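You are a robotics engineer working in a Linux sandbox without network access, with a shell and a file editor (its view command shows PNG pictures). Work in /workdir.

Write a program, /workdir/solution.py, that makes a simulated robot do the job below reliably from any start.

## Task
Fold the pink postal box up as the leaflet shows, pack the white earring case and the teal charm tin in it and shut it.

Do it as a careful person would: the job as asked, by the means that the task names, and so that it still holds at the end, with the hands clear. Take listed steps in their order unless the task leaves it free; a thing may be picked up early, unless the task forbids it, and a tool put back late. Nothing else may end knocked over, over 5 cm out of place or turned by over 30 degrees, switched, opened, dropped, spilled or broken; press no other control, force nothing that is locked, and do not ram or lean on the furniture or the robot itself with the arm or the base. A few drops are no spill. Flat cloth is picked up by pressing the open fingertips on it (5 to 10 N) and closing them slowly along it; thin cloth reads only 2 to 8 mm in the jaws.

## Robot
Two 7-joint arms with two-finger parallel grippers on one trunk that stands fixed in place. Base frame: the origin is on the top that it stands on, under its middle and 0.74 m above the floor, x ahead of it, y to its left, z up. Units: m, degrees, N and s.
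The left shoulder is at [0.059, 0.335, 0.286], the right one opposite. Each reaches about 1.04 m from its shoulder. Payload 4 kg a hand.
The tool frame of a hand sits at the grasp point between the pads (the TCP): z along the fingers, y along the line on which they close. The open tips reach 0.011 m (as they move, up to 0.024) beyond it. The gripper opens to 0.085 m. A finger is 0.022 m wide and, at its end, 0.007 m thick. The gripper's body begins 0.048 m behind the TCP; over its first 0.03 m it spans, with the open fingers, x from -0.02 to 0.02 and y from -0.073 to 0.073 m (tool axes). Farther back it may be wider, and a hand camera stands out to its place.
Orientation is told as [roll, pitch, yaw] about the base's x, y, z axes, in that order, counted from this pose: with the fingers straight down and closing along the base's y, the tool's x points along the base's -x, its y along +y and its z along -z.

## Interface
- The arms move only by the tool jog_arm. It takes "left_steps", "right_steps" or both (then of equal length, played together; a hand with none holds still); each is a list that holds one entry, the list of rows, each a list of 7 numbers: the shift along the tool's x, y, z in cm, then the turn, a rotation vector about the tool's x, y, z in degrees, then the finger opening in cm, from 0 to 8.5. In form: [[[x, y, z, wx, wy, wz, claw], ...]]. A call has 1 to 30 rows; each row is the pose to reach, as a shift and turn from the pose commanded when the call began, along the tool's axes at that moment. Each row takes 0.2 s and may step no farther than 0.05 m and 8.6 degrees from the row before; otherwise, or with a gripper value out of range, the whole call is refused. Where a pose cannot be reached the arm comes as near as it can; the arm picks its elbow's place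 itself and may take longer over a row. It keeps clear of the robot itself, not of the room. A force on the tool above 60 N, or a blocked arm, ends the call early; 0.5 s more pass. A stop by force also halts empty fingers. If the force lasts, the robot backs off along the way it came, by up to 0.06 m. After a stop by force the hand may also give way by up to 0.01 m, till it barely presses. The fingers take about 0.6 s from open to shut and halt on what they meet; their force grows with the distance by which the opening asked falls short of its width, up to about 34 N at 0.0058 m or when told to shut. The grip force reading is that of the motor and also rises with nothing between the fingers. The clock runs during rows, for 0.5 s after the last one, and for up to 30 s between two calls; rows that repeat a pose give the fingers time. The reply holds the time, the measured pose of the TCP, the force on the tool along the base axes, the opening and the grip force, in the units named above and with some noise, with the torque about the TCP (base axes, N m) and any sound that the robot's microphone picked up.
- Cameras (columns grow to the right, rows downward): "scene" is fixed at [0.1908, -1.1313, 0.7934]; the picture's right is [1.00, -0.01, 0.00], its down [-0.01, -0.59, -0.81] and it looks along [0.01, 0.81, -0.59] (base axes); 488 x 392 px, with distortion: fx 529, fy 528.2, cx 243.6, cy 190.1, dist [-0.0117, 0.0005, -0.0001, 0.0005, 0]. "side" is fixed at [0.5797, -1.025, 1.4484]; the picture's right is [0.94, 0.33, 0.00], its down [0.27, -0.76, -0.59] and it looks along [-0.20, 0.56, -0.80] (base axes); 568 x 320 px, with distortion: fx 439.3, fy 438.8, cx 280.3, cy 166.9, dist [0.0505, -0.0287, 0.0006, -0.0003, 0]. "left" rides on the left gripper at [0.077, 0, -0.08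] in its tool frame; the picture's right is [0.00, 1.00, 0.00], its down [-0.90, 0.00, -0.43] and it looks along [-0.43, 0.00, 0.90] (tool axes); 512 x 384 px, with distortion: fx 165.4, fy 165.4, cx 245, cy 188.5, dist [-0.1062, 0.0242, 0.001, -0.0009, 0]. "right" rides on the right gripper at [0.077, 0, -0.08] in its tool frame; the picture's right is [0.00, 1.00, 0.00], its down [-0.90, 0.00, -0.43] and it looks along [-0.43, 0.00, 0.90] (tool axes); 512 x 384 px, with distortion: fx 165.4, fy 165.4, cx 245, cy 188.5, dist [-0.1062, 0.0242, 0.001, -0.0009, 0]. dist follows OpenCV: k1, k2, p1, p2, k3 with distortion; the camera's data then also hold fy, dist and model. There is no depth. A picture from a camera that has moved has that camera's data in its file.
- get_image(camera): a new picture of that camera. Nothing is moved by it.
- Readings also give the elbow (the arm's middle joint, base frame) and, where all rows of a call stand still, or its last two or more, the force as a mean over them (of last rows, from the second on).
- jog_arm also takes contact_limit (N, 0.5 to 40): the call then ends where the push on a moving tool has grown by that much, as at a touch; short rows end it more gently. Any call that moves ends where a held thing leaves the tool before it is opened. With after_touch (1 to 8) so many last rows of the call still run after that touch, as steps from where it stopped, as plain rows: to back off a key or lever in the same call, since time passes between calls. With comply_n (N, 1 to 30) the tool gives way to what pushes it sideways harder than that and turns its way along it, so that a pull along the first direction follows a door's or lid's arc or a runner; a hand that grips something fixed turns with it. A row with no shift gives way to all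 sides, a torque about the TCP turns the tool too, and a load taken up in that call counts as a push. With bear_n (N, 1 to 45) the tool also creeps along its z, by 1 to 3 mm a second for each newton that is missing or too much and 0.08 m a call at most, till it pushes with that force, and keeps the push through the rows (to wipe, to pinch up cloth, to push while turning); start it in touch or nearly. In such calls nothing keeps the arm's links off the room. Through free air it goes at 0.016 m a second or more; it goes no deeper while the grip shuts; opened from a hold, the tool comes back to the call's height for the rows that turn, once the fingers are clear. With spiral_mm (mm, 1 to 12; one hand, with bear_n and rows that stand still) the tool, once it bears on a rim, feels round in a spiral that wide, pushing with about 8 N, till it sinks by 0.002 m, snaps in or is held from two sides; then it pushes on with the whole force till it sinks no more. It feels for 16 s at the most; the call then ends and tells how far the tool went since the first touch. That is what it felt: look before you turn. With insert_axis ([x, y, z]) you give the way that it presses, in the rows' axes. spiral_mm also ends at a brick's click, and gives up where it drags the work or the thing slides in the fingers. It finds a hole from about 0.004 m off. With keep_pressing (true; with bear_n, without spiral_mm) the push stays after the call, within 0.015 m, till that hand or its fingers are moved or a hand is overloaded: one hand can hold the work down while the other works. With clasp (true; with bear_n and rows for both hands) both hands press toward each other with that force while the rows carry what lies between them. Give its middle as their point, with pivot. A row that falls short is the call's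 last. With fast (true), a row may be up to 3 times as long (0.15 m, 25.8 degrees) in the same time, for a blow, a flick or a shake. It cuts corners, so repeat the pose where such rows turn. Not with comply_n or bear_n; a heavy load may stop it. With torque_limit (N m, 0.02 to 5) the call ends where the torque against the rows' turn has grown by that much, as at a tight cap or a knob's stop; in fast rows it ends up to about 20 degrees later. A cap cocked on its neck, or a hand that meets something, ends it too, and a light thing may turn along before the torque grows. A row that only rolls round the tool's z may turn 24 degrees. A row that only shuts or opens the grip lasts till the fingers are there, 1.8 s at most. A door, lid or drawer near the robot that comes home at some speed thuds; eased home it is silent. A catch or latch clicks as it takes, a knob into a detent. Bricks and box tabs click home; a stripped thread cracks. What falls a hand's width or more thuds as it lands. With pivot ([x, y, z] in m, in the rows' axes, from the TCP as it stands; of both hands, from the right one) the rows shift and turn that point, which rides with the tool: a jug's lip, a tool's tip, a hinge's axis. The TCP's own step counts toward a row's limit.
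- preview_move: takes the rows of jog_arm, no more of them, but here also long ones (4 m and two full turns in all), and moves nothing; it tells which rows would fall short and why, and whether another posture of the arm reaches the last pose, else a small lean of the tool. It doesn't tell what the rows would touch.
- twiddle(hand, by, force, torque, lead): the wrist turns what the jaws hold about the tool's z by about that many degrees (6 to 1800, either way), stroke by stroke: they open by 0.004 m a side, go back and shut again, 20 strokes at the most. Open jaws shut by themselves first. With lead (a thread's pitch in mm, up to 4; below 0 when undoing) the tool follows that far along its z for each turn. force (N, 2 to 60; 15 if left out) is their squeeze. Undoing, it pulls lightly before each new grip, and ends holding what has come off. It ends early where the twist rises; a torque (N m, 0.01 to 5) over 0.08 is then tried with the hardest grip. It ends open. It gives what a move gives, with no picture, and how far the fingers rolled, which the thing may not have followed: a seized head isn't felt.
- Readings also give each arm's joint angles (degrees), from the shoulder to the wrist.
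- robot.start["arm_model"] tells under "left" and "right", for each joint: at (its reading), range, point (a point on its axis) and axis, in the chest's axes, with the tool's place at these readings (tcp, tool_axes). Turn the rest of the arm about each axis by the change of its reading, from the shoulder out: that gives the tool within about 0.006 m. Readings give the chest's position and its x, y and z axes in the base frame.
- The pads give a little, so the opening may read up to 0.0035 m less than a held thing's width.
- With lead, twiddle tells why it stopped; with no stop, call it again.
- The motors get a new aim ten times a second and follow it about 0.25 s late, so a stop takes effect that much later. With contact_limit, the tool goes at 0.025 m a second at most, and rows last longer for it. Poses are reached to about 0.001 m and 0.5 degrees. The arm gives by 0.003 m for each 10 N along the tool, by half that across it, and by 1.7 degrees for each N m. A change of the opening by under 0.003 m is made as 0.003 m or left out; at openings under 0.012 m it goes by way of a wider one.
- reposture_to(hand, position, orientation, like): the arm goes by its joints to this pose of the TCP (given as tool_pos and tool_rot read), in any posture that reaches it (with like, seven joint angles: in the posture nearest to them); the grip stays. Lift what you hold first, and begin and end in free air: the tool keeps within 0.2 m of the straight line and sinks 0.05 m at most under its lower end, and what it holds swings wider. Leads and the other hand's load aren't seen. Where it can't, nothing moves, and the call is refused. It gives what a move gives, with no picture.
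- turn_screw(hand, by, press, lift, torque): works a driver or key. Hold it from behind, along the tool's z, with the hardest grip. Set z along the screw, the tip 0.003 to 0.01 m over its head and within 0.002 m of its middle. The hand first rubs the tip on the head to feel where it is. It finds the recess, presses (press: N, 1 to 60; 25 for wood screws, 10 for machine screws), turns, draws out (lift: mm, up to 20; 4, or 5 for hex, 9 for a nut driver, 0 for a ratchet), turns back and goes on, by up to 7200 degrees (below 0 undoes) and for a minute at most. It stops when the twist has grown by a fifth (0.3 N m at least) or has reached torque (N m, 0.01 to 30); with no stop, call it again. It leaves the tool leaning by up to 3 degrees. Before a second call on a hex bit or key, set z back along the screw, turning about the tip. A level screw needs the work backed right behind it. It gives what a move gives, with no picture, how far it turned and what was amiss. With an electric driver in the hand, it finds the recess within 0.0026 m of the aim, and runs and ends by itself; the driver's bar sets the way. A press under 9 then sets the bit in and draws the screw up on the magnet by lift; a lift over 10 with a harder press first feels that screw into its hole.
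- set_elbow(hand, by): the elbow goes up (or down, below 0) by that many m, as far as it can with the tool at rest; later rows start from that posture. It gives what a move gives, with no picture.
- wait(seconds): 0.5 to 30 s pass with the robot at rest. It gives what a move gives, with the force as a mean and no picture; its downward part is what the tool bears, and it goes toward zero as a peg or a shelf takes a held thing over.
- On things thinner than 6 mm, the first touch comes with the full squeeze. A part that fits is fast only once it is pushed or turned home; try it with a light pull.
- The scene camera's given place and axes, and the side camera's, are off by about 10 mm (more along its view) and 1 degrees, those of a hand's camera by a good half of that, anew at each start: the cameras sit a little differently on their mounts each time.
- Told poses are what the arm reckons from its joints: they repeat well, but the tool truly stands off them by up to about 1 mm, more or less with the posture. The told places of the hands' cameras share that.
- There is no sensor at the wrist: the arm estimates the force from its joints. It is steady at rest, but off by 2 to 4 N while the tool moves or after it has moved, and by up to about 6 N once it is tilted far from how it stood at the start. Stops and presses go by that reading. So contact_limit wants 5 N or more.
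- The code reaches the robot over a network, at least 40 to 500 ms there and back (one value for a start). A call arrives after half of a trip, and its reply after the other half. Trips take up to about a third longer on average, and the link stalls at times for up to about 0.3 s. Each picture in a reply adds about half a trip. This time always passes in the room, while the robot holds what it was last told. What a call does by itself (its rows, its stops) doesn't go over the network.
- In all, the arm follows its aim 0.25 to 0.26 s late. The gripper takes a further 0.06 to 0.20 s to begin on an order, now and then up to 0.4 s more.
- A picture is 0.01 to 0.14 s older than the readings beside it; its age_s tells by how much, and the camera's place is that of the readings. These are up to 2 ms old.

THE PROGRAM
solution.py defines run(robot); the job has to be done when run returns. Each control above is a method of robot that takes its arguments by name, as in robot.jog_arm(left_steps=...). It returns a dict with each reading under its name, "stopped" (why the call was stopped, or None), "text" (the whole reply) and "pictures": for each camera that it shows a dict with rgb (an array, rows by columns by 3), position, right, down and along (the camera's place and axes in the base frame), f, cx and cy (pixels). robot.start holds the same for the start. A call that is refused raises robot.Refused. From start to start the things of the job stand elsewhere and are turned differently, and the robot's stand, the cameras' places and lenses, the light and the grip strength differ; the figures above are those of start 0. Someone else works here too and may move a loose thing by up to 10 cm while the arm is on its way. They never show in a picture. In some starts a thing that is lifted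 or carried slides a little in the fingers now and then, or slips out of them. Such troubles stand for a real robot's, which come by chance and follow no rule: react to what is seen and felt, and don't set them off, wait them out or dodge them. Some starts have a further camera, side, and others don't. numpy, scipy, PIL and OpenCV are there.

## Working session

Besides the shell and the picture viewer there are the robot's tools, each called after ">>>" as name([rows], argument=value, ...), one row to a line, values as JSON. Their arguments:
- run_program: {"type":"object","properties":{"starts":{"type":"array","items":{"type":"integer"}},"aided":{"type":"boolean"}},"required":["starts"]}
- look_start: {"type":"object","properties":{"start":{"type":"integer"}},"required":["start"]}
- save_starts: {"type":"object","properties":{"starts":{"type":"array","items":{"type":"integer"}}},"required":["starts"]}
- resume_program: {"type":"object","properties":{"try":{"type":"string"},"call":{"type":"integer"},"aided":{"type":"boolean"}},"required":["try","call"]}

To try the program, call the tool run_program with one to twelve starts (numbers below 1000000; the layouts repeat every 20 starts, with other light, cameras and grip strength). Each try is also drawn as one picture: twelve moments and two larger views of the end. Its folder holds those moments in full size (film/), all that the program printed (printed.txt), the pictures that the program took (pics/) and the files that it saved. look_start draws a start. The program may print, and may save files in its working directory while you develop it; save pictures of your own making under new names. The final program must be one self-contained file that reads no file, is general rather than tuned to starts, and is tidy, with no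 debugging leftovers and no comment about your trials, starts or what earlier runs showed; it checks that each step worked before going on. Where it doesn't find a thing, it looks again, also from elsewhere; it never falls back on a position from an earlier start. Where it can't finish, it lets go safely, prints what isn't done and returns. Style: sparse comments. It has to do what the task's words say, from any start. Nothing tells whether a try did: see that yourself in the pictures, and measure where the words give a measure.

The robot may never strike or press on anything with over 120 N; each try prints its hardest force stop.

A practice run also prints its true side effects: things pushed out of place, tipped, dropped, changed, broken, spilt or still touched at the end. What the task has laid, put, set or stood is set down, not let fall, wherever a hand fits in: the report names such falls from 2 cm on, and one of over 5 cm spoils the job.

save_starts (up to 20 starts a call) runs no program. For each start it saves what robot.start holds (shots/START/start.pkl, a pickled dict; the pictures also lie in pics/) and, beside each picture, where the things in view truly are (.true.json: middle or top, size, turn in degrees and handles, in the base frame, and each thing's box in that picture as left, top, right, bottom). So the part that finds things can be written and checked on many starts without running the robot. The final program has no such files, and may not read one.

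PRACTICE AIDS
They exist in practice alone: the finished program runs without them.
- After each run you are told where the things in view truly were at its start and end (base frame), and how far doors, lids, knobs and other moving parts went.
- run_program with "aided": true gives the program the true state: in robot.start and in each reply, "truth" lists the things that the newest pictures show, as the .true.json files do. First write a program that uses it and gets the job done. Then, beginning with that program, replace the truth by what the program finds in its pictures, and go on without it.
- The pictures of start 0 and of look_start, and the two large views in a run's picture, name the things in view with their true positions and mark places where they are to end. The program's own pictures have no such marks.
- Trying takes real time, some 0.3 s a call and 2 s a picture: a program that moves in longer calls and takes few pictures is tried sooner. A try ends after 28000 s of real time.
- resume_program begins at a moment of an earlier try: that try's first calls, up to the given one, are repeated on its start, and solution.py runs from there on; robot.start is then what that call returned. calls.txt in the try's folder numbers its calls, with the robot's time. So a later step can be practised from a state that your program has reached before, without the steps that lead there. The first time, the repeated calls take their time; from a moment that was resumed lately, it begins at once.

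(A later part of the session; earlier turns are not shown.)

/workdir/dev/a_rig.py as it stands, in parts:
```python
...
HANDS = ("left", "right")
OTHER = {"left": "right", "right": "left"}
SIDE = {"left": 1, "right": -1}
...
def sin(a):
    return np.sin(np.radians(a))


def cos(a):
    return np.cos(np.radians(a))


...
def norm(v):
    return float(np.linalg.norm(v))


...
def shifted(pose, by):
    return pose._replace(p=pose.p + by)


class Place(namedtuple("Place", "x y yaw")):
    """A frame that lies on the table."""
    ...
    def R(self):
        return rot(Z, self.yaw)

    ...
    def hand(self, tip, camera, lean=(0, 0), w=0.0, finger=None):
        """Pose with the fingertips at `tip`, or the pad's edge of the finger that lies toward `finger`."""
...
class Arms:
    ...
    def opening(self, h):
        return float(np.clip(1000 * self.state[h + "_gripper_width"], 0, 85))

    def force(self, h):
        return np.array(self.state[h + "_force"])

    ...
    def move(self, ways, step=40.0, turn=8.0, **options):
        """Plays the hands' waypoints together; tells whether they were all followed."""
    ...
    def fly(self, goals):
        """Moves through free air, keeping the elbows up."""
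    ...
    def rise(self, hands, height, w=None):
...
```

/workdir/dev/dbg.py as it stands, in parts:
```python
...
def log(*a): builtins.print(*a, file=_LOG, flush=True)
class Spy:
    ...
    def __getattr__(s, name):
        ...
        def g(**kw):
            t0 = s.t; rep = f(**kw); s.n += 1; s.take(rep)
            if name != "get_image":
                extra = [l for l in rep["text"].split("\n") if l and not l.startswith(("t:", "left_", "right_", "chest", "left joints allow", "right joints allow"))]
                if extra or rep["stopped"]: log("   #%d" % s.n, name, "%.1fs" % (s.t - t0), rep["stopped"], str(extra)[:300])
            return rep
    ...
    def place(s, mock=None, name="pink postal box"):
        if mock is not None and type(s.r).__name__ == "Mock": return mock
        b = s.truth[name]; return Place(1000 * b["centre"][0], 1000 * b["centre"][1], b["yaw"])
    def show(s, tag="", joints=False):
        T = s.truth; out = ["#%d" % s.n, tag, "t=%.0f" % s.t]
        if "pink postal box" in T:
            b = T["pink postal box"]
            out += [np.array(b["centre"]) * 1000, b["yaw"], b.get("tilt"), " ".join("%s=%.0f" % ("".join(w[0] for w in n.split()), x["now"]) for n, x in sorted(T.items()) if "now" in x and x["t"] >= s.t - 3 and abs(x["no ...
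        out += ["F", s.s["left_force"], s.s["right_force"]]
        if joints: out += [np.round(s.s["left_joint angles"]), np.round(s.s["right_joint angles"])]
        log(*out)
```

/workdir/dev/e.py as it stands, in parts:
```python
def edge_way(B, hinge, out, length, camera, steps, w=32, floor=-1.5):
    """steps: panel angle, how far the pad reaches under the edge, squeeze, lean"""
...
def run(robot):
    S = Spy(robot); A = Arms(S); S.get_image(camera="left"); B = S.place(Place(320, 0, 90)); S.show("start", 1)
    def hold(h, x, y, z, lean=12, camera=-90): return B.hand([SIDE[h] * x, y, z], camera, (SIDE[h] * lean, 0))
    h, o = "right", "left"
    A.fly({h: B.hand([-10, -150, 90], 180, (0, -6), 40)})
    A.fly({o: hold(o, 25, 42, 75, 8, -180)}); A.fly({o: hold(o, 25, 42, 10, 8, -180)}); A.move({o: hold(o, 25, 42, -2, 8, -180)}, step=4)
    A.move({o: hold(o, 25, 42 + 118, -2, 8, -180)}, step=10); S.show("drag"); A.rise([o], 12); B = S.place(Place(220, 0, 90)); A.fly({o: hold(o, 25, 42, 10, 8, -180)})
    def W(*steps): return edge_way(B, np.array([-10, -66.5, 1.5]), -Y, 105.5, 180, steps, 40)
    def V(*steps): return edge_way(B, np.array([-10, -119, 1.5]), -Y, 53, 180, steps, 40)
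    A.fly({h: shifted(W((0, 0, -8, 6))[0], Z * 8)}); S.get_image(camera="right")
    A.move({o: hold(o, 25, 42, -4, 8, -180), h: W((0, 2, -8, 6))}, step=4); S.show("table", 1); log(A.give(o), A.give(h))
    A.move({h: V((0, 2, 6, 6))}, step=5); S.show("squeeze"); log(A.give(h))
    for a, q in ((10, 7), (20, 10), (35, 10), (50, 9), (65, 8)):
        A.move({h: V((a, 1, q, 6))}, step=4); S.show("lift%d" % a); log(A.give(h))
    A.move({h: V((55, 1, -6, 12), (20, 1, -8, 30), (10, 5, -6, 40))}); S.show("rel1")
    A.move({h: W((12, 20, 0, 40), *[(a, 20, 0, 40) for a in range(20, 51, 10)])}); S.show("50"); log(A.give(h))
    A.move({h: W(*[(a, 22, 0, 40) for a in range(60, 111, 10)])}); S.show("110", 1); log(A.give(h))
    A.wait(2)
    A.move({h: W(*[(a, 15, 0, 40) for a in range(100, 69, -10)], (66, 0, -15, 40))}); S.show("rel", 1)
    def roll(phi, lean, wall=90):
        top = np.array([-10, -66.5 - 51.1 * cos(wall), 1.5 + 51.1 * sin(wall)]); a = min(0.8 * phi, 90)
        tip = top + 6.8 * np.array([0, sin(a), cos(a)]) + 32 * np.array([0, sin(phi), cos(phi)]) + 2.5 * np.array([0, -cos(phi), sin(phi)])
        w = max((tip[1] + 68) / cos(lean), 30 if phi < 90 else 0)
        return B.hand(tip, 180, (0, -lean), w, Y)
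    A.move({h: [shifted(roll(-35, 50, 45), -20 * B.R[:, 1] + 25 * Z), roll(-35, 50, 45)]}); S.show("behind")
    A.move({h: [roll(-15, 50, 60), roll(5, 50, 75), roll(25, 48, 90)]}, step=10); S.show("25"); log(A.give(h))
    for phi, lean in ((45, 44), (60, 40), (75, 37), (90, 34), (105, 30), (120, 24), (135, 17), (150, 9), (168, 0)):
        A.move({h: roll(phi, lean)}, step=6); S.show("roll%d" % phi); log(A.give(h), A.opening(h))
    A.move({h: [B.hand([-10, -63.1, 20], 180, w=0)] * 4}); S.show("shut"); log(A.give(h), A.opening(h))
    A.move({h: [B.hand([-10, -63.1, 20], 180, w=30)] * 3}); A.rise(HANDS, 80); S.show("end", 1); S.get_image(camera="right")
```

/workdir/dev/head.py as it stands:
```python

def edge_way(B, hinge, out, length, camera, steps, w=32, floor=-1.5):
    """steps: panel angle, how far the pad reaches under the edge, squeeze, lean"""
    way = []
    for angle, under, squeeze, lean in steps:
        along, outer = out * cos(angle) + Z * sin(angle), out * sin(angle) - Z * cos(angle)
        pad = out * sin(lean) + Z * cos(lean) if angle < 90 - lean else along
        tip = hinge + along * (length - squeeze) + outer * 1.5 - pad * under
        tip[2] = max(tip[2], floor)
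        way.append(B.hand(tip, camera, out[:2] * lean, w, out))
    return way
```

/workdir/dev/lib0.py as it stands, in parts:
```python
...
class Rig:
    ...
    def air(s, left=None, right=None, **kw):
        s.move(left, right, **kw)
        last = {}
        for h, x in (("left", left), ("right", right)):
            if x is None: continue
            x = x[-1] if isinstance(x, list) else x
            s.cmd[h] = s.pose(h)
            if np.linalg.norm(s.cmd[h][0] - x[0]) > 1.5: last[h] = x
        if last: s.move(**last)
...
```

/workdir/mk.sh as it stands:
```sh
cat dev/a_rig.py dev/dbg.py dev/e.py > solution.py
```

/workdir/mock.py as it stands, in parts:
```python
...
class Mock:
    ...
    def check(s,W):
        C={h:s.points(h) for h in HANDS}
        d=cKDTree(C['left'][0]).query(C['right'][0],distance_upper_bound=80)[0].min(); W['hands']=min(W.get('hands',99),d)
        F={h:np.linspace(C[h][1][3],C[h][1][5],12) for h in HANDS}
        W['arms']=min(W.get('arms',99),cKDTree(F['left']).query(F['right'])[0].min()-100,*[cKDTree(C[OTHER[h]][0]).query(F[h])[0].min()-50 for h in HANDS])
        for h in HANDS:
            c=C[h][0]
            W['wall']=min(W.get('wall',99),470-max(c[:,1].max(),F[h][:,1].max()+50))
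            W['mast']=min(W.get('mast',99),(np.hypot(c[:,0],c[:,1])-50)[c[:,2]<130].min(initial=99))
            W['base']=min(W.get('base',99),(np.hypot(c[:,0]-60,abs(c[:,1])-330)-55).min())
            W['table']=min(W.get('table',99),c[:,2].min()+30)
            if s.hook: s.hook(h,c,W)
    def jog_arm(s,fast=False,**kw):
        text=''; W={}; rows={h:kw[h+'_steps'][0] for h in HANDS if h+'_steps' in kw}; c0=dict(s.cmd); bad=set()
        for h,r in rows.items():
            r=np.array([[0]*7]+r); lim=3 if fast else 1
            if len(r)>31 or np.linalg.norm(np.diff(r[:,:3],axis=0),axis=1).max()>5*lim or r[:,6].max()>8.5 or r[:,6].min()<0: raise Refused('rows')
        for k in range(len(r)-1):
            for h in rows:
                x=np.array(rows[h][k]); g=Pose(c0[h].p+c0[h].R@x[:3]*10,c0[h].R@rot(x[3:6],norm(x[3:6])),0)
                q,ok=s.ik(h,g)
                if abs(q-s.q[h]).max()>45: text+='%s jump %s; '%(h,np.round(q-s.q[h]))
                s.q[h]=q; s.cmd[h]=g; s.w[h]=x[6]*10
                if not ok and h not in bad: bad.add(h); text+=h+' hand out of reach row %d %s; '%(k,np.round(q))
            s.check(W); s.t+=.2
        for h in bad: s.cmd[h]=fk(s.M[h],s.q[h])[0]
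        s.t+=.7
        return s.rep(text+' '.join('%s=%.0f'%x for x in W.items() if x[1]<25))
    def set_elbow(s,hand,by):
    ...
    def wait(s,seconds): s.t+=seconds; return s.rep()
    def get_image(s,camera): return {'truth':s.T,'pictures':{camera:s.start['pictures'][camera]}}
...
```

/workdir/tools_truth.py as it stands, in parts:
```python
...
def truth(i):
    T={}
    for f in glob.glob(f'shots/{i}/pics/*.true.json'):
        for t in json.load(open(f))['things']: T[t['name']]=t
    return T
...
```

```bash
cd /workdir; cat runs/$(ls runs | tail -1)/log.txt
```

```text
#1 start t=102 [320.   1.   2.] 89.0 0 lfe=84 ls=70 rfe=84 rs=70 F [0.4, -0.1, 0.1] [-0.6, -0.1, 0.1] [ 26.  24. -25. 129.   5.  20. -51.] [ 45.  30.  17. 112. -30.  36.  -8.]
   #3 set_elbow 1.8s None ['right hand out of reach, approached as far as the arm can: row 1']
   #5 set_elbow 2.2s None ['left hand out of reach, approached as far as the arm can: row 1']
#8 drag t=115 [226.   3.   2.] 94.0 0 lfe=83 ls=70 rfe=83 rs=70 F [5.2, 0.6, 12.7] [-0.9, 0.1, 0.3]
#13 table t=119 [224.   4.   2.] 94.0 0 lfe=83 ls=70 rfe=83 rs=70 F [-0.9, 2.1, 21.6] [-0.3, 1.7, 1.2] [ 62.  32.  -4. 137.  -8.   4.  28.] [  55.   46.   20.   97.  -25.   46. -108.]
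[ 0.4 -0.8  7.8] [-0.1 -0.  -0. ]
#14 squeeze t=120 [224.   4.   1.] 94.0 0 lfe=83 ls=70 rfe=83 rs=70 F [-0.8, 2.1, 21.6] [16.5, 4.1, -7.3]
[10.6  0.1 -0.5]
#15 lift10 t=121 [224.   4.   2.] 94.0 0 lfe=83 ls=70 rfe=83 rs=70 F [-0.9, 2.1, 21.6] [-0.6, 0.3, 0.7]
[ 0.5 -0.1  0.2]
#16 lift20 t=123 [224.   4.   2.] 94.0 0 lfe=83 ls=70 rfe=83 rs=70 F [-0.9, 2.2, 21.5] [-0.2, 0.1, 0.2]
[-0.3  0.   0.1]
#17 lift35 t=124 [224.   4.   2.] 94.0 0 lfe=83 ls=70 rfe=83 rs=70 F [-0.9, 2.1, 21.5] [0.0, 0.5, -0.3]
[-0.1  0.1  0.4]
#18 lift50 t=125 [224.   4.   2.] 94.0 0 lfe=83 ls=70 rfe=83 rs=70 F [-0.9, 2.1, 21.5] [0.0, -0.1, -0.8]
[0.4 0.2 0.4]
#19 lift65 t=126 [224.   4.   2.] 94.0 0 lfe=83 ls=70 rfe=83 rs=70 F [-0.9, 2.1, 21.7] [-0.2, -0.5, 0.1]
[0.2 0.3 0.4]
#20 rel1 t=128 [224.   4.   2.] 94.0 0 lfe=83 ls=70 rfe=83 rs=70 F [-0.9, 1.9, 21.4] [0.6, 0.3, 0.6]
#21 50 t=129 [224.   4.   2.] 94.0 0 lfe=83 ls=70 rfe=83 rs=70 F [-0.9, 2.0, 21.5] [0.6, 0.4, 0.7]
[-0.5 -0.   0.6]
#22 110 t=131 [224.   4.   2.] 94.0 0 lfe=83 ls=70 rfe=83 rs=70 F [-0.8, 1.9, 21.4] [1.6, 0.9, 0.9] [ 62.  32.  -4. 137.  -8.   4.  28.] [  48.   47.   12.   89.  -29.   82. -108.]
[-0.5  0.2  0.2]
#24 rel t=135 [224.   4.   2.] 94.0 0 lfe=83 ls=70 rfe=83 rs=70 F [-0.8, 1.9, 21.4] [0.4, 0.2, 0.6] [ 62.  32.  -4. 137.  -8.   4.  28.] [  43.   51.   14.   72.  -27.   95. -110.]
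#25 behind t=136 [224.   4.   2.] 94.0 0 lfe=83 ls=70 rfe=83 rs=70 F [-0.9, 1.9, 21.7] [0.4, 0.8, 0.8]
#26 25 t=139 [224.   4.   2.] 94.0 0 lfe=83 ls=70 rfe=83 rs=70 F [-0.8, 1.8, 21.6] [0.8, 1.0, 0.0]
[-0.4 -0.1  0. ]
#27 roll45 t=140 [224.   4.   2.] 94.0 0 lfe=83 ls=70 rfe=83 rs=70 F [-0.8, 1.8, 21.5] [0.5, 0.1, 0.8]
[ 0.1 -0.3  0.4] 36.900000000000006
#28 roll60 t=141 [224.   3.   2.] 94.0 0 lfe=83 ls=70 rfe=83 rs=70 F [-0.8, 1.9, 21.5] [0.7, 0.5, 1.1]
[ 0.2 -0.2  0.3] 42.8
#29 roll75 t=142 [224.   3.   1.] 94.0 0 lfe=83 ls=70 rfe=83 rs=70 F [-0.9, 1.8, 22.1] [0.2, 1.1, 0.3]
[-0.2  0.3  0.6] 46.800000000000004
#30 roll90 t=143 [224.   3.   2.] 94.0 0 lfe=83 ls=70 rfe=83 rs=70 F [-0.8, 1.8, 21.5] [0.7, -0.2, 1.1]
[-0.4  0.2  0.1] 46.800000000000004
#31 roll105 t=144 [224.   3.   2.] 94.0 0 lfe=83 ls=70 rfe=83 rs=70 F [-0.9, 1.8, 21.7] [-0.4, 0.9, 1.8]
[-0.3  0.3  0.6] 46.800000000000004
#32 roll120 t=145 [225.   3.   2.] 94.0 0 lfe=83 ls=70 rfe=83 rs=70 F [-0.8, 1.7, 21.5] [0.3, 0.0, -0.3]
[ 0.4 -0.   0.7] 40.9
#33 roll135 t=146 [225.   3.   2.] 94.0 0 lfe=83 ls=70 rfe=83 rs=70 F [-0.7, 1.8, 21.5] [0.3, 0.2, 0.5]
[-0.  -0.7  0. ] 34.1
#34 roll150 t=147 [225.   3.   2.] 94.0 0 lfe=83 ls=70 rfe=83 rs=70 F [-0.7, 1.7, 21.4] [-0.3, 0.7, 0.1]
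[-0.1  0.7  0.4] 26.700000000000003
#35 roll168 t=148 [225.   3.   2.] 94.0 0 lfe=83 ls=70 rfe=83 rs=70 F [-0.8, 1.7, 21.6] [-0.2, -0.1, 0.0]
[0.4 0.  0.9] 18.0
#36 shut t=150 [225.   3.   2.] 94.0 0 lfe=83 ls=70 rfe=83 rs=70 F [-0.8, 1.7, 21.4] [-0.8, -0.3, 0.5]
[-0.1  0.3  0.1] 0.0
#38 end t=153 [224.   4.   2.] 94.0 0 lfe=83 ls=70 rfe=83 rs=70 F [0.0, -1.2, -0.9] [-0.3, 0.0, 0.2] [ 66.  18.   1. 133.  -9.  22.  29.] [  75.   30.   27.  113.  -20.   42. -122.]
```

```bash
cd /workdir && python3 - <<'EOF'
s=open('dev/e.py').read()
s=s.replace("42 + 118","42 + 150").replace("Place(220, 0, 90)","Place(195, 0, 90)").replace('S.show("rel1")','S.show("rel1")\n    if S.truth["wall top"]["now"] + S.truth["inner wall"]["now"] + S.truth["front wall"]["now"] < 5: return')
open('dev/e.py','w').write(s)
s=open('dev/dbg.py').read()
s=s.replace('''for n, x in sorted(T.items()) if "now" in x and x["t"] >= s.t - 3 and abs(x["now"]) > 0.9)]''','''for n, x in sorted(T.items()) if "now" in x and x["t"] >= s.t - 3 and s.changed(n, x["now"]))]''')
s=s.replace('''    def show(''','''    last = {}
    def changed(s, n, v):
        if abs(s.last.get(n, 0) - v) < 0.9: return False
        s.last[n] = v; return True
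    def show(''').replace('np.array(b["centre"]) * 1000, b["yaw"], b.get("tilt")','"%d,%d,%d,%d" % (*np.round(np.array(b["centre"]) * 1000), b["yaw"]), b.get("tilt") or ""').replace('["F", s.s["left_force"], s.s["right_force"]]','["F%.0f,%.0f,%.0f" % tuple(s.s[h + "_force"]) for h in HANDS]')
open('dev/dbg.py','w').write(s)
EOF
sed -i 's/; log(A.give(h))//; s/log(A.give(h), A.opening(h))/log(round(A.opening(h), 1))/' dev/e.py; sh mk.sh
```

```text
(no output)
```

>>> resume_program(try="019_start12", call=56, aided=true)

```text
start 12: the program ran to its end; ended at 154 s after 39 calls; force stops 4, the hardest at 76 N; side effects: pb box inner is still touched; picture: runs/022_start12/film.png
truly, at the start (base frame, m): pink postal box middle [0.213, 0.051, 0.002], turned 87.0 degrees; white earring case middle [0.225, 0.277, 0.017], turned 68.0 degrees; pink postal box inside top [0.211, 0.051, 0.003], turned 87.0 degrees; teal charm tin middle [0.306, 0.243, 0.017], turned 68.0 degrees; pink postal box inner wall middle [0.362, 0.044, 0.002], turned to -0.0 degrees (shut 90.0, open 0.0); pink postal box wall top middle [0.334, 0.046, 0.002], turned to -0.0 degrees (shut 90.0, open 0.0); pink postal box front wall middle [0.305, 0.047, 0.002], turned to -0.0 degrees (shut 90.0, open 0.0); pink postal box left front ear middle [0.3, -0.06, 0.002], turned to -0.0 degrees (shut 90.0, open 0.0); pink postal box right front ear middle [0.31, 0.154, 0.002], turned to -0.0 degrees (shut 90.0, open 0.0); pink postal box left side middle [0.208, -0.056, 0.002], turned to -0.0 degrees (shut 90.0, open 0.0); pink postal box right side middle [0.218, 0.158, 0.002], turned to -0.0 degrees (shut 90.0, open 0.0); order board middle [0.267, 0.26, 0.006], turned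 68.0 degrees; pink postal box back wall middle [0.121, 0.055, 0.002], turned to -0.0 degrees (shut 90.0, open 0.0); pink postal box left back ear middle [0.116, -0.052, 0.002], turned to 0.0 degrees (shut 90.0, open 0.0); pink postal box right back ear middle [0.126, 0.162, 0.002], turned to 0.0 degrees (shut 90.0, open 0.0)
truly, at the end (base frame, m): pink postal box middle [0.183, 0.001, 0.002], turned 95.0 degrees; white earring case middle [0.225, 0.277, 0.017], turned 68.0 degrees; pink postal box inside top [0.182, 0.001, 0.003], turned 95.0 degrees; teal charm tin middle [0.306, 0.243, 0.017], turned 68.0 degrees; pink postal box inner wall middle [0.242, 0.006, 0.073], turned to 56.5 degrees (shut 90.0, open 0.0); pink postal box wall top middle [0.262, 0.008, 0.055], turned to 10.6 degrees (shut 90.0, open 0.0); pink postal box front wall middle [0.256, 0.007, 0.027], turned to 76.4 degrees (shut 90.0, open 0.0); pink postal box left front ear middle [0.253, -0.052, 0.033], turned to 85.5 degrees (shut 90.0, open 0.0); pink postal box right front ear middle [0.244, 0.066, 0.033], turned to 85.7 degrees (shut 90.0, open 0.0); pink postal box right side middle [0.176, 0.088, 0.027], turned to 76.7 degrees (shut 90.0, open 0.0); pink postal box right back ear middle [0.085, 0.081, 0.026], turned to 0.0 degrees (shut 90.0, open 0.0); pink postal box back wall middle [0.091, -0.006, 0.002], turned to -0.0 degrees (shut 90.0, open 0.0); pink postal box left side middle [0.191, -0.086, 0.026], turned to 76.1 degrees (shut 90.0, open 0.0); pink postal box left back ear middle [0.099, -0.094, 0.026], turned to 0.1 degrees (shut 90.0, open 0.0); pink postal box lid middle [0.005, -0.013, 0.002], turned to 0.0 degrees (shut 90.0, open 0.0); pink postal box right lid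 wing middle [-0.006, 0.082, 0.002], turned to 0.1 degrees (shut 90.0, open 0.0)
truly, parts that move: pink postal box inner wall turns from 90 (shut) to 0 (open) degrees: -0 at the start, -0 to 85.9 on the way, 56.5 at the end; pink postal box wall top turns from 90 (shut) to 0 (open) degrees: -0 at the start, -0 to 20.5 on the way, 10.6 at the end; pink postal box front wall turns from 90 (shut) to 0 (open) degrees: -0 at the start, -0.1 to 95.4 on the way, 76.4 at the end; pink postal box left front ear turns from 90 (shut) to 0 (open) degrees: -0 at the start, -0 to 111.4 on the way, 85.5 at the end; pink postal box right front ear turns from 90 (shut) to 0 (open) degrees: -0 at the start, -0 to 111.4 on the way, 85.7 at the end; pink postal box left side turns from 90 (shut) to 0 (open) degrees: -0 at the start, -0 to 79 on the way, 76.1 at the end; pink postal box right side turns from 90 (shut) to 0 (open) degrees: -0 at the start, -0 to 79 on the way, 76.7 at the end; pink postal box back wall turns from 90 (shut) to 0 (open) degrees: -0 at the start, -0 to 0.2 on the way, -0 at the end
```

```bash
cd /workdir; cat runs/$(ls runs | tail -1)/log.txt
```

```text
#1 start t=102 320,1,2,89  lfe=84 ls=70 rfe=84 rs=70 F0,-0,0 F-1,-0,0 [ 26.  24. -25. 129.   5.  20. -51.] [ 45.  30.  17. 112. -30.  36.  -8.]
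   #3 set_elbow 1.8s None ['right hand out of reach, approached as far as the arm can: row 1']
   #5 set_elbow 2.2s None ['left hand out of reach, approached as far as the arm can: row 1']
#8 drag t=116 199,5,2,95  lfe=83 rfe=83 F5,-1,14 F-1,-0,0
#13 table t=120 197,5,2,95   F-2,2,19 F-1,1,5 [ 69.  32.  -3. 139. -13.   2.  26.] [  58.   45.   19.  101.  -25.   44. -109.]
[ 0.3 -0.4  7.8] [0.1 0.3 1.6]
#14 squeeze t=121 197,5,2,95   F-3,2,19 F8,-0,0
#15 lift10 t=122 197,5,2,95  fw=2 iw=3 wt=3 F-4,1,19 F9,-2,0
#16 lift20 t=123 196,5,1,95  iw=7 wt=7 F-4,1,19 F12,-2,0
#17 lift35 t=124 196,5,1,95  iw=14 wt=14 F-5,1,19 F11,0,2
#18 lift50 t=126 196,5,1,95  fw=-0 iw=26 wt=19 F-5,0,19 F10,-2,5
#19 lift65 t=127 196,5,1,95  iw=41 F-5,1,19 F8,-2,7
#20 rel1 t=129 196,5,2,95  iw=15 wt=4 F-4,1,19 F2,-0,1
#21 50 t=130 196,5,2,95  fw=34 iw=27 wt=13 F-4,1,19 F1,1,-2
#22 110 t=132 196,5,1,95  fw=90 iw=33 lfe=96 rfe=96 wt=16 F-4,1,19 F2,1,4 [ 69.  32.  -3. 139. -13.   2.  26.] [  50.   45.   12.   93.  -30.   80. -109.]
#24 rel t=136 196,5,2,95  fw=47 iw=18 lfe=84 rfe=84 wt=7 F-4,1,19 F-1,0,1 [ 69.  32.  -3. 139. -13.   2.  26.] [  45.   49.   13.   77.  -27.   92. -110.]
#25 behind t=137 196,5,2,95   F-4,1,19 F1,-0,2
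#26 25 t=140 196,5,2,95  fw=87 iw=22 lfe=89 rfe=89 wt=10 F-4,1,20 F2,2,2
#27 roll45 t=141 196,5,1,95  fw=92 iw=28 lfe=98 rfe=98 wt=12 F-4,1,19 F1,0,3
37.2
#28 roll60 t=142 196,5,1,94  fw=94 iw=33 lfe=102 rfe=102 wt=15 F-4,0,19 F2,1,6
43.7
#29 roll75 t=142 196,5,1,94  iw=43 lfe=107 ls=73 rfe=107 rs=73 wt=20 F-5,1,19 F2,1,6
48.4
#30 roll90 t=144 196,5,1,94  fw=95 iw=49 lfe=109 rfe=109 F-4,1,21 F4,-1,18
49.9
#31 roll105 t=145 196,5,1,94  iw=56 lfe=111 ls=75 rfe=111 rs=75 wt=19 F-4,1,21 F3,-3,28
49.9
#32 roll120 t=146 196,5,1,95  iw=63 ls=76 rs=76 wt=17 F-4,1,21 F0,-5,44
45.9
   #33 jog_arm 1.0s stopped in row 1 (right hand): the force on the tool passed its limit at 60 N (the readings are from after the stop); the commanded pose is now the measured one ['stops so far: 1, the hardest at 60 N', 'stopped in row 1 (right hand): the force on the tool passed its limit at 60 N (the readings are from after the stop); the commanded pose is now the measured one']
#33 roll135 t=147 198,4,2,94  fw=94 iw=64 lfe=108 rfe=108 F-1,0,3 F3,-1,5
41.5
   #34 jog_arm 1.6s stopped in row 5 (right hand): the force on the tool passed its limit at 67 N (the readings are from after the stop); the commanded pose is now the measured one ['stops so far: 2, the hardest at 67 N', 'stopped in row 5 (right hand): the force on the tool passed its limit at 67 N (the readings are from after the stop); the commanded pose is now the measured one']
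#34 roll150 t=149 196,4,2,95  iw=71 lfe=106 ls=78 rfe=106 rs=78 wt=14 F-1,-0,2 F1,-1,7
26.4
   #35 jog_arm 1.5s stopped in row 5 (right hand): the force on the tool passed its limit at 75 N (the readings are from after the stop); the commanded pose is now the measured one ['stops so far: 3, the hardest at 75 N', 'stopped in row 5 (right hand): the force on the tool passed its limit at 75 N (the readings are from after the stop); the commanded pose is now the measured one']
#35 roll168 t=150 194,4,2,95  fw=93 iw=69 lfe=104 rfe=104 wt=16 F-1,-0,1 F1,-1,8
16.7
   #36 jog_arm 1.0s stopped in row 3 (right hand): the force on the tool passed its limit at 76 N (the readings are from after the stop); the commanded pose is now the measured one ['stops so far: 4, the hardest at 76 N', 'stopped in row 3 (right hand): the force on the tool passed its limit at 76 N (the readings are from after the stop); the commanded pose is now the measured one']
#36 shut t=151 193,3,2,95  fw=90 iw=71 lfe=92 rfe=92 wt=14 F-1,-1,1 F1,-2,10
8.1
   #37 jog_arm 1.4s None ['stops so far: 4, the hardest at 76 N']
   #38 jog_arm 1.0s stopped in row 3 (right hand): the held thing left the tool; the commanded pose is now the measured one ['stops so far: 4, the hardest at 76 N', 'stopped in row 3 (right hand): the held thing left the tool; the commanded pose is now the measured one']
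#38 end t=154 183,1,2,95  fw=75 iw=54 lfe=85 ls=76 rfe=85 rs=77 wt=10 F-2,-0,1 F0,1,1 [ 73.  20.   3. 136. -11.  15.  24.] [  77.   31.   25.  117.  -22.   37. -122.]
```

```bash
cd /workdir && cat dev/head.py > dev/e.py; cat >> dev/e.py <<'EOF'
def run(robot):
    S = Spy(robot); A = Arms(S); S.get_image(camera="left"); B = S.place(Place(320, 0, 90)); S.show("start", 1)
    def hold(h, x, y, z, lean=12, camera=-90): return B.hand([SIDE[h] * x, y, z], camera, (SIDE[h] * lean, 0))
    for h in HANDS:
        o = OTHER[h]; k = SIDE[h]; hinge = np.array([k * 81.5, 0, 1.5])
        def W(*steps): return edge_way(B, hinge, k * X, 51, -90, steps, 60)
        A.fly({o: hold(o, 38, 20, 75, 14), h: shifted(W((0, 0, -8, 6))[0], Z * 75)})
        A.fly({o: hold(o, 38, 20, 10, 14), h: shifted(W((0, 0, -8, 6))[0], Z * 8)})
        A.move({o: hold(o, 38, 20, -4, 14), h: W((0, 2, -8, 6))}, step=4); S.show("table")
        A.move({h: W((0, 2, 9, 6), *[(a, 1, 9 - a / 25, 6) for a in range(10, 51, 10)])}, step=5); S.show("lift")
        A.move({h: W((42, 3, -6, 10), (20, 6, -6, 15), (18, 12, -4, 15))}); S.show("rel2")
        A.move({h: [p._replace(w=30, p=p.p + p.R[:, 1] * np.sign(p.R[:, 1] @ B.R[:, 0] * k) * 15) if i > 2 else p for i, p in enumerate(W(*[(a, 12, 0, 15 + a / 25) for a in range(30, 151, 10)]))]}); S.show("150")
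        A.wait(6); S.show("held")
        A.move({h: edge_way(B, hinge, k * X, 51, -90, [(a, 6, 0, 20) for a in (130, 115, 100, 85, 75)], 40)}); S.show("back")
        A.rise(HANDS, 75); B = S.place(B); S.show("up")
    for h in HANDS:
        o = OTHER[h]; k = SIDE[h]
        sg = 86; u = np.array([k * cos(sg), 0, sin(sg)]); n = np.array([-k * sin(sg), 0, cos(sg)]); c = np.array([k * 81.5, -63.3, 1.5])
        def ear(a, up=14, r=36, off=0):
            e = -Y * cos(a) + n * sin(a); m = -Y * sin(a) - n * cos(a)
            p = c + u * up + e * r + m * (1.5 + off + 11 * abs(sin(a)) + 13 * abs(cos(a)))
            return B.hand(p, -90, (k * 4, 0), 0)
        A.fly({o: hold(o, 35, 50, 75), h: ear(-10, 75, off=12)})
        A.fly({o: hold(o, 35, 50, 10), h: ear(-10, off=12)})
        A.move({o: hold(o, 35, 50, -1)}, step=4)
        A.move({h: [ear(a) for a in range(3, 154, 15)]}); S.show("ear150")
        A.wait(5)
        A.move({h: [ear(a) for a in range(135, 59, -15)]}); S.show("back")
        A.move({h: [ear(30), ear(0, off=15), ear(0, r=-20, up=30, off=15), ear(0, r=-20, up=30, off=-5), ear(0, r=-20, up=30, off=-5), ear(0, r=-20, up=30, off=8)]}, step=25); S.show("pushed")
        A.rise(HANDS, 75); B = S.place(B); S.show("up")
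    h, o = "right", "left"
    def W(*steps): return edge_way(B, np.array([-10, -66.5, 1.5]), -Y, 105.5, 180, steps, 40, -20)
    A.fly({h: B.hand([-10, -170, 90], 180, (0, -40), 40)})
    A.fly({o: hold(o, 25, 42, 75, 15, -180)}); A.fly({o: hold(o, 25, 42, 10, 15, -180), h: W((0, 14, -14, 40))[0]}); A.move({o: hold(o, 25, 42, 0, 15, -180)}, step=4); S.get_image(camera="right")
    A.move({h: W((0, 14, 0, 40), *[(a, 20, 0, 40) for a in range(10, 91, 10)])}); S.show("90")
    A.move({h: W(*[(a, 15, 0, 40) for a in range(80, 49, -10)], (45, 0, -15, 40))}); S.show("rel", 1)
    def roll(phi, lean, wall=90):
        top = np.array([-10, -66.5 - 51.1 * cos(wall), 1.5 + 51.1 * sin(wall)]); a = 0.45 * phi
        tip = top + 6.8 * np.array([0, sin(a), cos(a)]) + 32 * np.array([0, sin(phi), cos(phi)]) + 2.5 * np.array([0, -cos(phi), sin(phi)])
        w = max((tip[1] + 68) / cos(lean), 30 if phi < 90 else 0)
        return B.hand(tip, 180, (0, -lean), w, Y)
    A.move({h: [shifted(roll(-35, 50, 45), -20 * B.R[:, 1] + 25 * Z), roll(-35, 50, 45)]}); S.show("behind")
    A.move({h: [roll(-15, 50, 60), roll(5, 50, 75), roll(25, 48, 88)]}, step=10); S.show("25")
    for phi, lean in ((45, 44), (60, 40), (75, 37), (90, 34), (105, 30), (120, 24), (135, 17), (150, 9), (168, 0)):
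        A.move({h: roll(phi, lean, 88)}, step=6); S.show("roll%d" % phi)
        if norm(A.force(h)) > 25: return
    A.move({h: [B.hand([-10, -63.1, 20], 180, w=0)] * 4}); S.show("shut"); log(round(A.opening(h), 1))
    A.move({h: [B.hand([-10, -63.1, 20], 180, w=30)] * 3}); A.rise(HANDS, 80); S.show("end", 1); S.get_image(camera="right")
EOF
sed -i 's/rep\["stopped"\], str(extra)\[:300\]/str(extra)[:200]/; s/if extra or rep\["stopped"\]:/if name != "set_elbow" and (extra or rep["stopped"]):/' dev/dbg.py; sed -i 's/c\[:,2\].min()+30/c[:,2].min()+45/; s/if x\[1\]<25/if x[1]<15/' mock.py; sh mk.sh; python3 mock.py 12
```

```text
#1 start t=0 213,51,2,87   F0,0,0 F0,0,0 [ -12.   13.   28.   87.   -6.   81. -139.] [ 50.  24.   1.  77.  -1.  80. 132.]
   #2 jog_arm 2.7s ['wall=-125']
#7 rel2 t=11 213,51,2,87   F0,0,0 F0,0,0
   #8 jog_arm 3.3s ['hands=4']
#9 held t=21 213,51,2,87   F0,0,0 F0,0,0
   #10 jog_arm 1.7s ['hands=4']
#16 rel2 t=32 213,51,2,87   F0,0,0 F0,0,0
   #17 jog_arm 3.3s ['hands=4']
#18 held t=42 213,51,2,87   F0,0,0 F0,0,0
   #19 jog_arm 1.7s ['hands=4']
#36 up t=80 213,51,2,87   F0,0,0 F0,0,0
   #37 jog_arm 2.1s ['right hand out of reach row 6 [  32.   77.   37.   23.  -50.  117. -112.]; ']
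   #38 jog_arm 0.9s ['right hand out of reach row 0 [  32.   76.   33.   23.  -47.  117. -113.]; ']
   #39 jog_arm 0.9s ['right hand out of reach row 0 [  31.   76.   30.   23.  -44.  117. -113.]; ']
   #40 jog_arm 0.9s ['right hand out of reach row 0 [  31.   76.   27.   23.  -42.  117. -114.]; ']
   #41 jog_arm 0.9s ['right hand out of reach row 0 [  31.   76.   25.   23.  -40.  117. -114.]; ']
   #42 jog_arm 0.9s ['right hand out of reach row 0 [  30.   76.   23.   23.  -38.  117. -114.]; ']
t 86.70000000000033Traceback (most recent call last):
  File "/workdir/mock.py", line 96, in <module>
    try: G['run'](m)
         ~~~~~~~~^^^
  File "/workdir/solution.py", line 297, in run
    A.fly({h: B.hand([-10, -170, 90], 180, (0, -40), 40)})
    ~~~~~^^^^^^^^^^^^^^^^^^^^^^^^^^^^^^^^^^^^^^^^^^^^^^^^^
  File "/workdir/solution.py", line 198, in fly
    raise Failed("a hand could not get to its place")
Failed: a hand could not get to its place
```

>>> resume_program(try="019_start12", call=20, aided=true)

```text
start 12: the program ran to its end; ended at 140 s after 58 calls; force stops 0; side effects: pb box inner is still touched; picture: runs/023_start12/film.png
truly, at the start (base frame, m): pink postal box middle [0.213, 0.051, 0.002], turned 87.0 degrees; white earring case middle [0.225, 0.277, 0.017], turned 68.0 degrees; pink postal box inside top [0.211, 0.051, 0.003], turned 87.0 degrees; teal charm tin middle [0.306, 0.243, 0.017], turned 68.0 degrees; pink postal box inner wall middle [0.362, 0.044, 0.002], turned to -0.0 degrees (shut 90.0, open 0.0); pink postal box wall top middle [0.334, 0.046, 0.002], turned to -0.0 degrees (shut 90.0, open 0.0); pink postal box front wall middle [0.305, 0.047, 0.002], turned to -0.0 degrees (shut 90.0, open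 0.0); pink postal box left front ear middle [0.3, -0.06, 0.002], turned to -0.0 degrees (shut 90.0, open 0.0); pink postal box right front ear middle [0.31, 0.154, 0.002], turned to -0.0 degrees (shut 90.0, open 0.0); pink postal box left side middle [0.208, -0.056, 0.002], turned to -0.0 degrees (shut 90.0, open 0.0); pink postal box right side middle [0.218, 0.158, 0.002], turned to -0.0 degrees (shut 90.0, open 0.0); order board middle [0.267, 0.26, 0.006], turned 68.0 degrees; pink postal box back wall middle [0.121, 0.055, 0.002], turned to -0.0 degrees (shut 90.0, open 0.0); pink postal box left back ear middle [0.116, -0.052, 0.002], turned to 0.0 degrees (shut 90.0, open 0.0); pink postal box right back ear middle [0.126, 0.162, 0.002], turned to 0.0 degrees (shut 90.0, open 0.0)
truly, at the end (base frame, m): pink postal box middle [0.277, -0.005, 0.003], turned 87.0 degrees; white earring case middle [0.225, 0.277, 0.017], turned 68.0 degrees; pink postal box inside top [0.275, -0.005, 0.005], turned 87.0 degrees; teal charm tin middle [0.306, 0.243, 0.017], turned 68.0 degrees; pink postal box inner wall middle [0.382, -0.01, 0.078], turned to 7.8 degrees (shut 90.0, open 0.0); pink postal box wall top middle [0.372, -0.01, 0.051], turned to 6.8 degrees (shut 90.0, open 0.0); pink postal box front wall middle [0.357, -0.009, 0.027], turned to 56.2 degrees (shut 90.0, open 0.0); pink postal box left front ear middle [0.339, -0.063, 0.033], turned to 85.3 degrees (shut 90.0, open 0.0); pink postal box right side middle [0.28, 0.079, 0.029], turned to 83.3 degrees (shut 90.0, open 0.0); pink postal box right front ear middle [0.343, 0.047, 0.034], turned to 88.0 degrees (shut 90.0, open 0.0); pink postal box right back ear middle [0.19, 0.089, 0.026], turned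 to -11.6 degrees (shut 90.0, open 0.0); pink postal box back wall middle [0.185, -0.001, 0.002], turned to 1.3 degrees (shut 90.0, open 0.0); pink postal box left side middle [0.273, -0.089, 0.029], turned to 85.0 degrees (shut 90.0, open 0.0); pink postal box left back ear middle [0.181, -0.091, 0.026], turned to -13.8 degrees (shut 90.0, open 0.0); pink postal box lid middle [0.098, 0.003, 0.002], turned to 0.2 degrees (shut 90.0, open 0.0); pink postal box right lid wing middle [0.1, 0.099, 0.002], turned to 0.0 degrees (shut 90.0, open 0.0)
truly, parts that move: pink postal box inner wall turns from 90 (shut) to 0 (open) degrees: -0 at the start, -1.8 to 21.7 on the way, 7.8 at the end; pink postal box wall top turns from 90 (shut) to 0 (open) degrees: -0 at the start, -0.2 to 19.8 on the way, 6.8 at the end; pink postal box front wall turns from 90 (shut) to 0 (open) degrees: -0 at the start, -0.1 to 89.1 on the way, 56.2 at the end; pink postal box left front ear turns from 90 (shut) to 0 (open) degrees: -0 at the start, -33.5 to 146.2 on the way, 85.3 at the end; pink postal box right front ear turns from 90 (shut) to 0 (open) degrees: -0 at the start, -27.9 to 151.6 on the way, 88 at the end; pink postal box left side turns from 90 (shut) to 0 (open) degrees: -0 at the start, -0 to 148.1 on the way, 85 at the end; pink postal box right side turns from 90 (shut) to 0 (open) degrees: -0 at the start, -0 to 146.8 on the way, 83.3 at the end; pink postal box back wall turns from 90 (shut) to 0 (open) degrees: -0 at the start, -0 to 1.3 on the way, 1.3 at the end
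```

```bash
cd /workdir; cat runs/$(ls runs | tail -1)/log.txt
```

```text
#1 start t=27 317,1,2,89   F-1,1,0 F-0,-0,-1 [ 30.  35. -10. 118.  13.  28. -50.] [ 54.  35.  24. 120. -28.  30. -10.]
#4 table t=31 317,1,2,89   F-0,-0,2 F-3,-1,18
#5 lift t=34 317,-1,2,89  rs=42 F0,8,2 F-4,-3,18
#6 rel2 t=36 317,-1,2,89  rs=16 F-0,-0,0 F-4,-3,18
#7 150 t=39 317,-1,1,89  rbe=-14 rfe=-14 rs=143 F-3,11,13 F-3,-3,18
#8 held t=46 317,-1,1,89  rbe=-28 rfe=-28 rs=147 F-2,8,9 F-3,-4,18
#9 back t=47 317,-1,2,89  rbe=-12 rfe=-12 rs=86 F-2,-0,-0 F-3,-3,18
#10 up t=48 317,-1,2,89   F1,-0,-2 F-1,0,-1
#13 table t=53 317,-1,2,89  rs=75 F-2,2,18 F-2,0,6
#14 lift t=57 317,0,1,89  ls=42 F-2,4,19 F-0,-9,3
#15 rel2 t=58 317,0,2,89  ls=16 F-2,4,19 F0,-0,1
#16 150 t=61 317,0,1,89  lbe=-16 lfe=-16 ls=143 F-1,4,18 F-2,-12,18
#17 held t=68 317,0,1,89  lbe=-33 lfe=-34 ls=148 F-1,4,19 F-1,-8,10
#18 back t=69 317,0,2,89  lbe=-14 lfe=-14 ls=86 F-1,4,19 F-1,0,1
#19 up t=71 317,0,2,89   F-0,-1,-2 F-0,0,-0
#23 ear150 t=77 312,-6,2,88  rfe=152 rs=78 F0,-1,1 F-2,-2,8
#25 back t=84 312,-6,2,88  rfe=88 rs=76 F-2,-1,-0 F-2,-2,8
#26 pushed t=87 313,-6,2,88  rs=83 F-0,-1,-1 F-2,-2,8
#27 up t=88 313,-6,2,88   F0,-0,-1 F-1,-1,0
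#31 ear150 t=96 313,-6,2,88  lfe=146 ls=80 F-1,0,12 F-1,1,0
#33 back t=104 313,-6,2,88  lfe=85 ls=79 F-1,0,12 F0,0,0
#34 pushed t=106 313,-6,2,88  ls=87 F-1,-0,12 F-1,-0,0
#35 up t=107 312,-6,2,88   F-1,-0,-1 F-1,-0,-1
#42 90 t=119 312,-6,2,88  fw=85 iw=5 lfe=89 ls=86 wt=6 F-4,-0,13 F2,1,1
#43 rel t=120 312,-6,2,88  fw=39 iw=1 lfe=85 wt=1 F-4,0,13 F1,-0,0 [ 33.  36. -18. 132.  -6.   3.  51.] [  38.   67.   35.   48.  -43.  112. -104.]
   #44 jog_arm 1.7s ['right hand out of reach, approached as far as the arm can: row 2 (row 2: joint 6 at its end (1 is at the shoulder); short by 0.006 m and 2.0 degrees)']
#44 behind t=122 312,-6,2,88   F-4,-0,13 F1,-0,1
#45 25 t=125 312,-6,2,88  fw=82 lfe=88 F-4,-0,14 F3,0,1
#46 roll45 t=126 312,-6,2,88  fw=89 iw=-2 lfe=89 rfe=89 wt=-0 F-4,-0,13 F3,1,-1
#47 roll60 t=127 312,-6,2,88  fw=88 F-4,-0,14 F2,1,1
#48 roll75 t=128 312,-6,2,88  fw=87 F-4,-0,13 F3,1,2
#49 roll90 t=129 312,-6,2,88  fw=88 F-4,-0,13 F4,0,3
#50 roll105 t=130 312,-6,2,88  fw=85 F-4,-0,13 F2,0,2
#51 roll120 t=131 312,-6,2,88  iw=2 wt=2 F-4,-0,13 F2,-1,7
#52 roll135 t=133 312,-6,2,88  iw=5 wt=5 F-4,-0,13 F1,-2,12
#53 roll150 t=134 312,-6,2,88  iw=9 wt=9 F-3,-0,13 F0,-2,13
#54 roll168 t=135 312,-6,1,88  fw=88 wt=8 F-4,-0,13 F0,-4,19
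#55 shut t=136 312,-6,1,88  iw=3 wt=3 F-4,-0,13 F-1,-6,30
4.0
#57 end t=140 277,-5,3,87 1 bw=1 fw=56 iw=8 lfe=85 rfe=88 wt=7 F-2,-0,-2 F-1,0,-0 [ 30.  23. -21. 129.  -7.  19.  50.] [  45.   32.    0.  104.    0.   44. -137.]
```

```bash
cd /workdir && cp dev/e.py dev/e23.py && cat dev/head.py > dev/e.py; cat >> dev/e.py <<'EOF'
def run(robot):
    S = Spy(robot); A = Arms(S); S.get_image(camera="right"); B = S.place(Place(312, 0, 90)); S.show("start", 1)
    h, o = "right", "left"
    def roll(phi, lean, wall=88):
        top = np.array([-10, -66.5 - 51.1 * cos(wall), 1.5 + 51.1 * sin(wall)]); a = 0.45 * phi
        tip = top + 6.8 * np.array([0, sin(a), cos(a)]) + 32 * np.array([0, sin(phi), cos(phi)]) + np.interp(phi, (-30, 30, 90), (14, 6, 2)) * np.array([0, -cos(phi), sin(phi)])
        w = (tip[1] + 68) / cos(lean)
        return B.hand(tip, 180, (0, -lean), w if w > 15 else 0, Y)
    A.move({h: [shifted(A.aim[h], -25 * Z)._replace(w=0), shifted(roll(-62, 42, 28), -30 * B.R[:, 1]), roll(-62, 42, 28)]}, step=15); S.show("behind")
    A.move({h: [roll(-40, 42, 48), roll(-15, 42, 68), roll(5, 42, 82), roll(25, 42)]}, step=10); S.show("25")
    for phi, lean in ((45, 42), (60, 40), (75, 37), (90, 34), (105, 30), (120, 24), (135, 17), (150, 9), (168, 0)):
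        A.move({h: roll(phi, lean, 88)}, step=6); S.show("roll%d" % phi)
        if norm(A.force(h)) > 25: return
    A.move({h: [B.hand([-10, -63.1, 20], 180, w=0)] * 4}); S.show("shut"); log(round(A.opening(h), 1))
    A.move({h: [B.hand([-10, -63.1, 20], 180, w=30)] * 3}); A.rise(HANDS, 80); S.show("end", 1); S.get_image(camera="right")
EOF
sh mk.sh
```

```text
(no output)
```

>>> resume_program(try="023_start12", call=63, aided=true)

```text
start 12: the program ran to its end; ended at 140 s after 16 calls; force stops 0; side effects: pb box front is still touched; pb box inner is still touched; picture: runs/024_start12/film.png
truly, at the start (base frame, m): pink postal box middle [0.213, 0.051, 0.002], turned 87.0 degrees; white earring case middle [0.225, 0.277, 0.017], turned 68.0 degrees; pink postal box inside top [0.211, 0.051, 0.003], turned 87.0 degrees; teal charm tin middle [0.306, 0.243, 0.017], turned 68.0 degrees; pink postal box inner wall middle [0.362, 0.044, 0.002], turned to -0.0 degrees (shut 90.0, open 0.0); pink postal box wall top middle [0.334, 0.046, 0.002], turned to -0.0 degrees (shut 90.0, open 0.0); pink postal box front wall middle [0.305, 0.047, 0.002], turned to -0.0 degrees (shut 90.0, open 0.0); pink postal box left front ear middle [0.3, -0.06, 0.002], turned to -0.0 degrees (shut 90.0, open 0.0); pink postal box right front ear middle [0.31, 0.154, 0.002], turned to -0.0 degrees (shut 90.0, open 0.0); pink postal box left side middle [0.208, -0.056, 0.002], turned to -0.0 degrees (shut 90.0, open 0.0); pink postal box right side middle [0.218, 0.158, 0.002], turned to -0.0 degrees (shut 90.0, open 0.0); order board middle [0.267, 0.26, 0.006], turned 68.0 degrees; pink postal box back wall middle [0.121, 0.055, 0.002],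 turned to -0.0 degrees (shut 90.0, open 0.0); pink postal box left back ear middle [0.116, -0.052, 0.002], turned to 0.0 degrees (shut 90.0, open 0.0); pink postal box right back ear middle [0.126, 0.162, 0.002], turned to 0.0 degrees (shut 90.0, open 0.0)
truly, at the end (base frame, m): pink postal box middle [0.328, -0.008, 0.04], turned 88.0 degrees; white earring case middle [0.225, 0.277, 0.017], turned 68.0 degrees; pink postal box inside top [0.326, -0.007, 0.041], turned 88.0 degrees; teal charm tin middle [0.306, 0.243, 0.017], turned 68.0 degrees; pink postal box wall top middle [0.384, -0.009, 0.103], turned to 82.4 degrees (shut 90.0, open 0.0); pink postal box inner wall middle [0.364, -0.009, 0.085], turned to 49.2 degrees (shut 90.0, open 0.0); pink postal box front wall middle [0.39, -0.01, 0.078], turned to 86.0 degrees (shut 90.0, open 0.0); pink postal box left front ear middle [0.384, -0.062, 0.077], turned to 89.4 degrees (shut 90.0, open 0.0); pink postal box right front ear middle [0.387, 0.043, 0.077], turned to 89.4 degrees (shut 90.0, open 0.0); pink postal box right side middle [0.326, 0.074, 0.066], turned to 89.6 degrees (shut 90.0, open 0.0); pink postal box right back ear middle [0.236, 0.083, 0.049], turned to -11.6 degrees (shut 90.0, open 0.0); pink postal box back wall middle [0.237, -0.004, 0.024], turned to 2.0 degrees (shut 90.0, open 0.0); pink postal box left side middle [0.32, -0.089, 0.066], turned to 89.6 degrees (shut 90.0, open 0.0); pink postal box left back ear middle [0.231, -0.093, 0.049], turned to -13.8 degrees (shut 90.0, open 0.0); pink postal box lid middle [0.151, -0.001, 0.013], turned to 2.0 degrees (shut 90.0, open 0.0); pink postal box right lid wing middle [0.151, 0.095, 0.013], turned to 0.0 degrees (shut 90.0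, open 0.0)
truly, parts that move: pink postal box inner wall turns from 90 (shut) to 0 (open) degrees: -0 at the start, -0 to 64.1 on the way, 49.2 at the end; pink postal box wall top turns from 90 (shut) to 0 (open) degrees: -0 at the start, -0 to 97.5 on the way, 82.4 at the end; pink postal box front wall turns from 90 (shut) to 0 (open) degrees: -0 at the start, -0.1 to 90.8 on the way, 86 at the end; pink postal box left front ear turns from 90 (shut) to 0 (open) degrees: -0 at the start, -33.5 to 146.2 on the way, 89.4 at the end; pink postal box right front ear turns from 90 (shut) to 0 (open) degrees: -0 at the start, -27.9 to 151.6 on the way, 89.4 at the end; pink postal box left side turns from 90 (shut) to 0 (open) degrees: -0 at the start, -0 to 148.1 on the way, 89.6 at the end; pink postal box right side turns from 90 (shut) to 0 (open) degrees: -0 at the start, -0 to 146.8 on the way, 89.6 at the end; pink postal box back wall turns from 90 (shut) to 0 (open) degrees: -0 at the start, -0 to 2 on the way, 2 at the end
```

```bash
cd /workdir; cat runs/$(ls runs | tail -1)/log.txt
```

```text
#1 start t=120 312,-6,2,88  fw=39 iw=1 lbe=-14 lfe=85 ls=86 rbe=-12 rfe=88 rs=83 wt=1 F-4,0,13 F1,-0,0 [ 33.  36. -18. 132.  -6.   3.  51.] [  38.   67.   35.   48.  -43.  112. -104.]
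#2 behind t=123 312,-6,2,88  fw=34 iw=0 wt=-0 F-3,-0,13 F1,0,1
#3 25 t=126 312,-6,2,88  fw=90 iw=6 lfe=90 rfe=90 wt=7 F-4,-0,13 F2,-0,0
#4 roll45 t=127 312,-6,2,88  iw=13 lfe=92 rfe=92 wt=18 F-4,-0,13 F1,1,6
#5 roll60 t=128 312,-6,2,88  lfe=95 rfe=94 wt=32 F-4,-0,13 F3,1,5
#6 roll75 t=129 312,-6,2,88  lfe=93 wt=43 F-4,0,13 F3,-0,9
#7 roll90 t=130 312,-6,2,88  fw=89 rfe=96 rs=84 wt=65 F-3,0,13 F-1,0,4
#8 roll105 t=131 312,-6,2,88  fw=88 ls=88 rfe=94 rs=87 wt=81 F-3,0,13 F0,2,4
#9 roll120 t=132 312,-6,2,88  iw=11 lfe=91 ls=90 rfe=90 rs=90 wt=96 F-3,0,13 F0,2,4
#10 roll135 t=134 312,-6,2,88  iw=26 wt=97 F-3,0,13 F-1,1,5
#11 roll150 t=134 312,-6,2,88  iw=49 F-2,0,13 F0,0,6
#12 roll168 t=136 312,-7,1,87  fw=89 iw=64 lfe=90 rfe=90 wt=96 F-3,-0,13 F7,-1,9
#13 shut t=137 312,-7,1,87   F-3,-0,13 F-10,-4,20
17.7
#15 end t=140 328,-8,40,88 11 bw=2 fw=86 iw=49 l=2 wt=82 F-1,0,1 F-0,-1,-0 [ 30.  24. -21. 129.  -7.  18.  50.] [  75.   39.   47.  105.  -35.   52. -104.]
```

```bash
cd /workdir && cp dev/e.py dev/e24.py && cat dev/head.py > dev/e.py; cat >> dev/e.py <<'EOF'
def run(robot):
    S = Spy(robot); A = Arms(S); S.get_image(camera="right"); B = S.place(Place(312, 0, 90)); S.show("start", 1)
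    h, o = "right", "left"
    def grip(w, z): return B.hand([-10, -68.5, z], 180, (0, 0), w, -Y)
    for w, z in ((30, 19), (26, 13), (23, 13), (20, 14), (17, 15.5), (13, 17)):
        A.move({h: [grip(w, z)] * 2}, step=5); S.show("w%d" % w); log(round(A.opening(h), 1), A.state["right_finger_force"])
    A.move({h: [B.hand([-10, -63.1, 16], 180, w=0)] * 4}); S.show("shut"); log(round(A.opening(h), 1))
    A.move({h: [B.hand([-10, -55, 16], 180, w=50)] * 3}); S.show("open"); A.rise(HANDS, 80); S.show("end", 1); S.get_image(camera="right")
EOF
sh mk.sh
```

```text
(no output)
```

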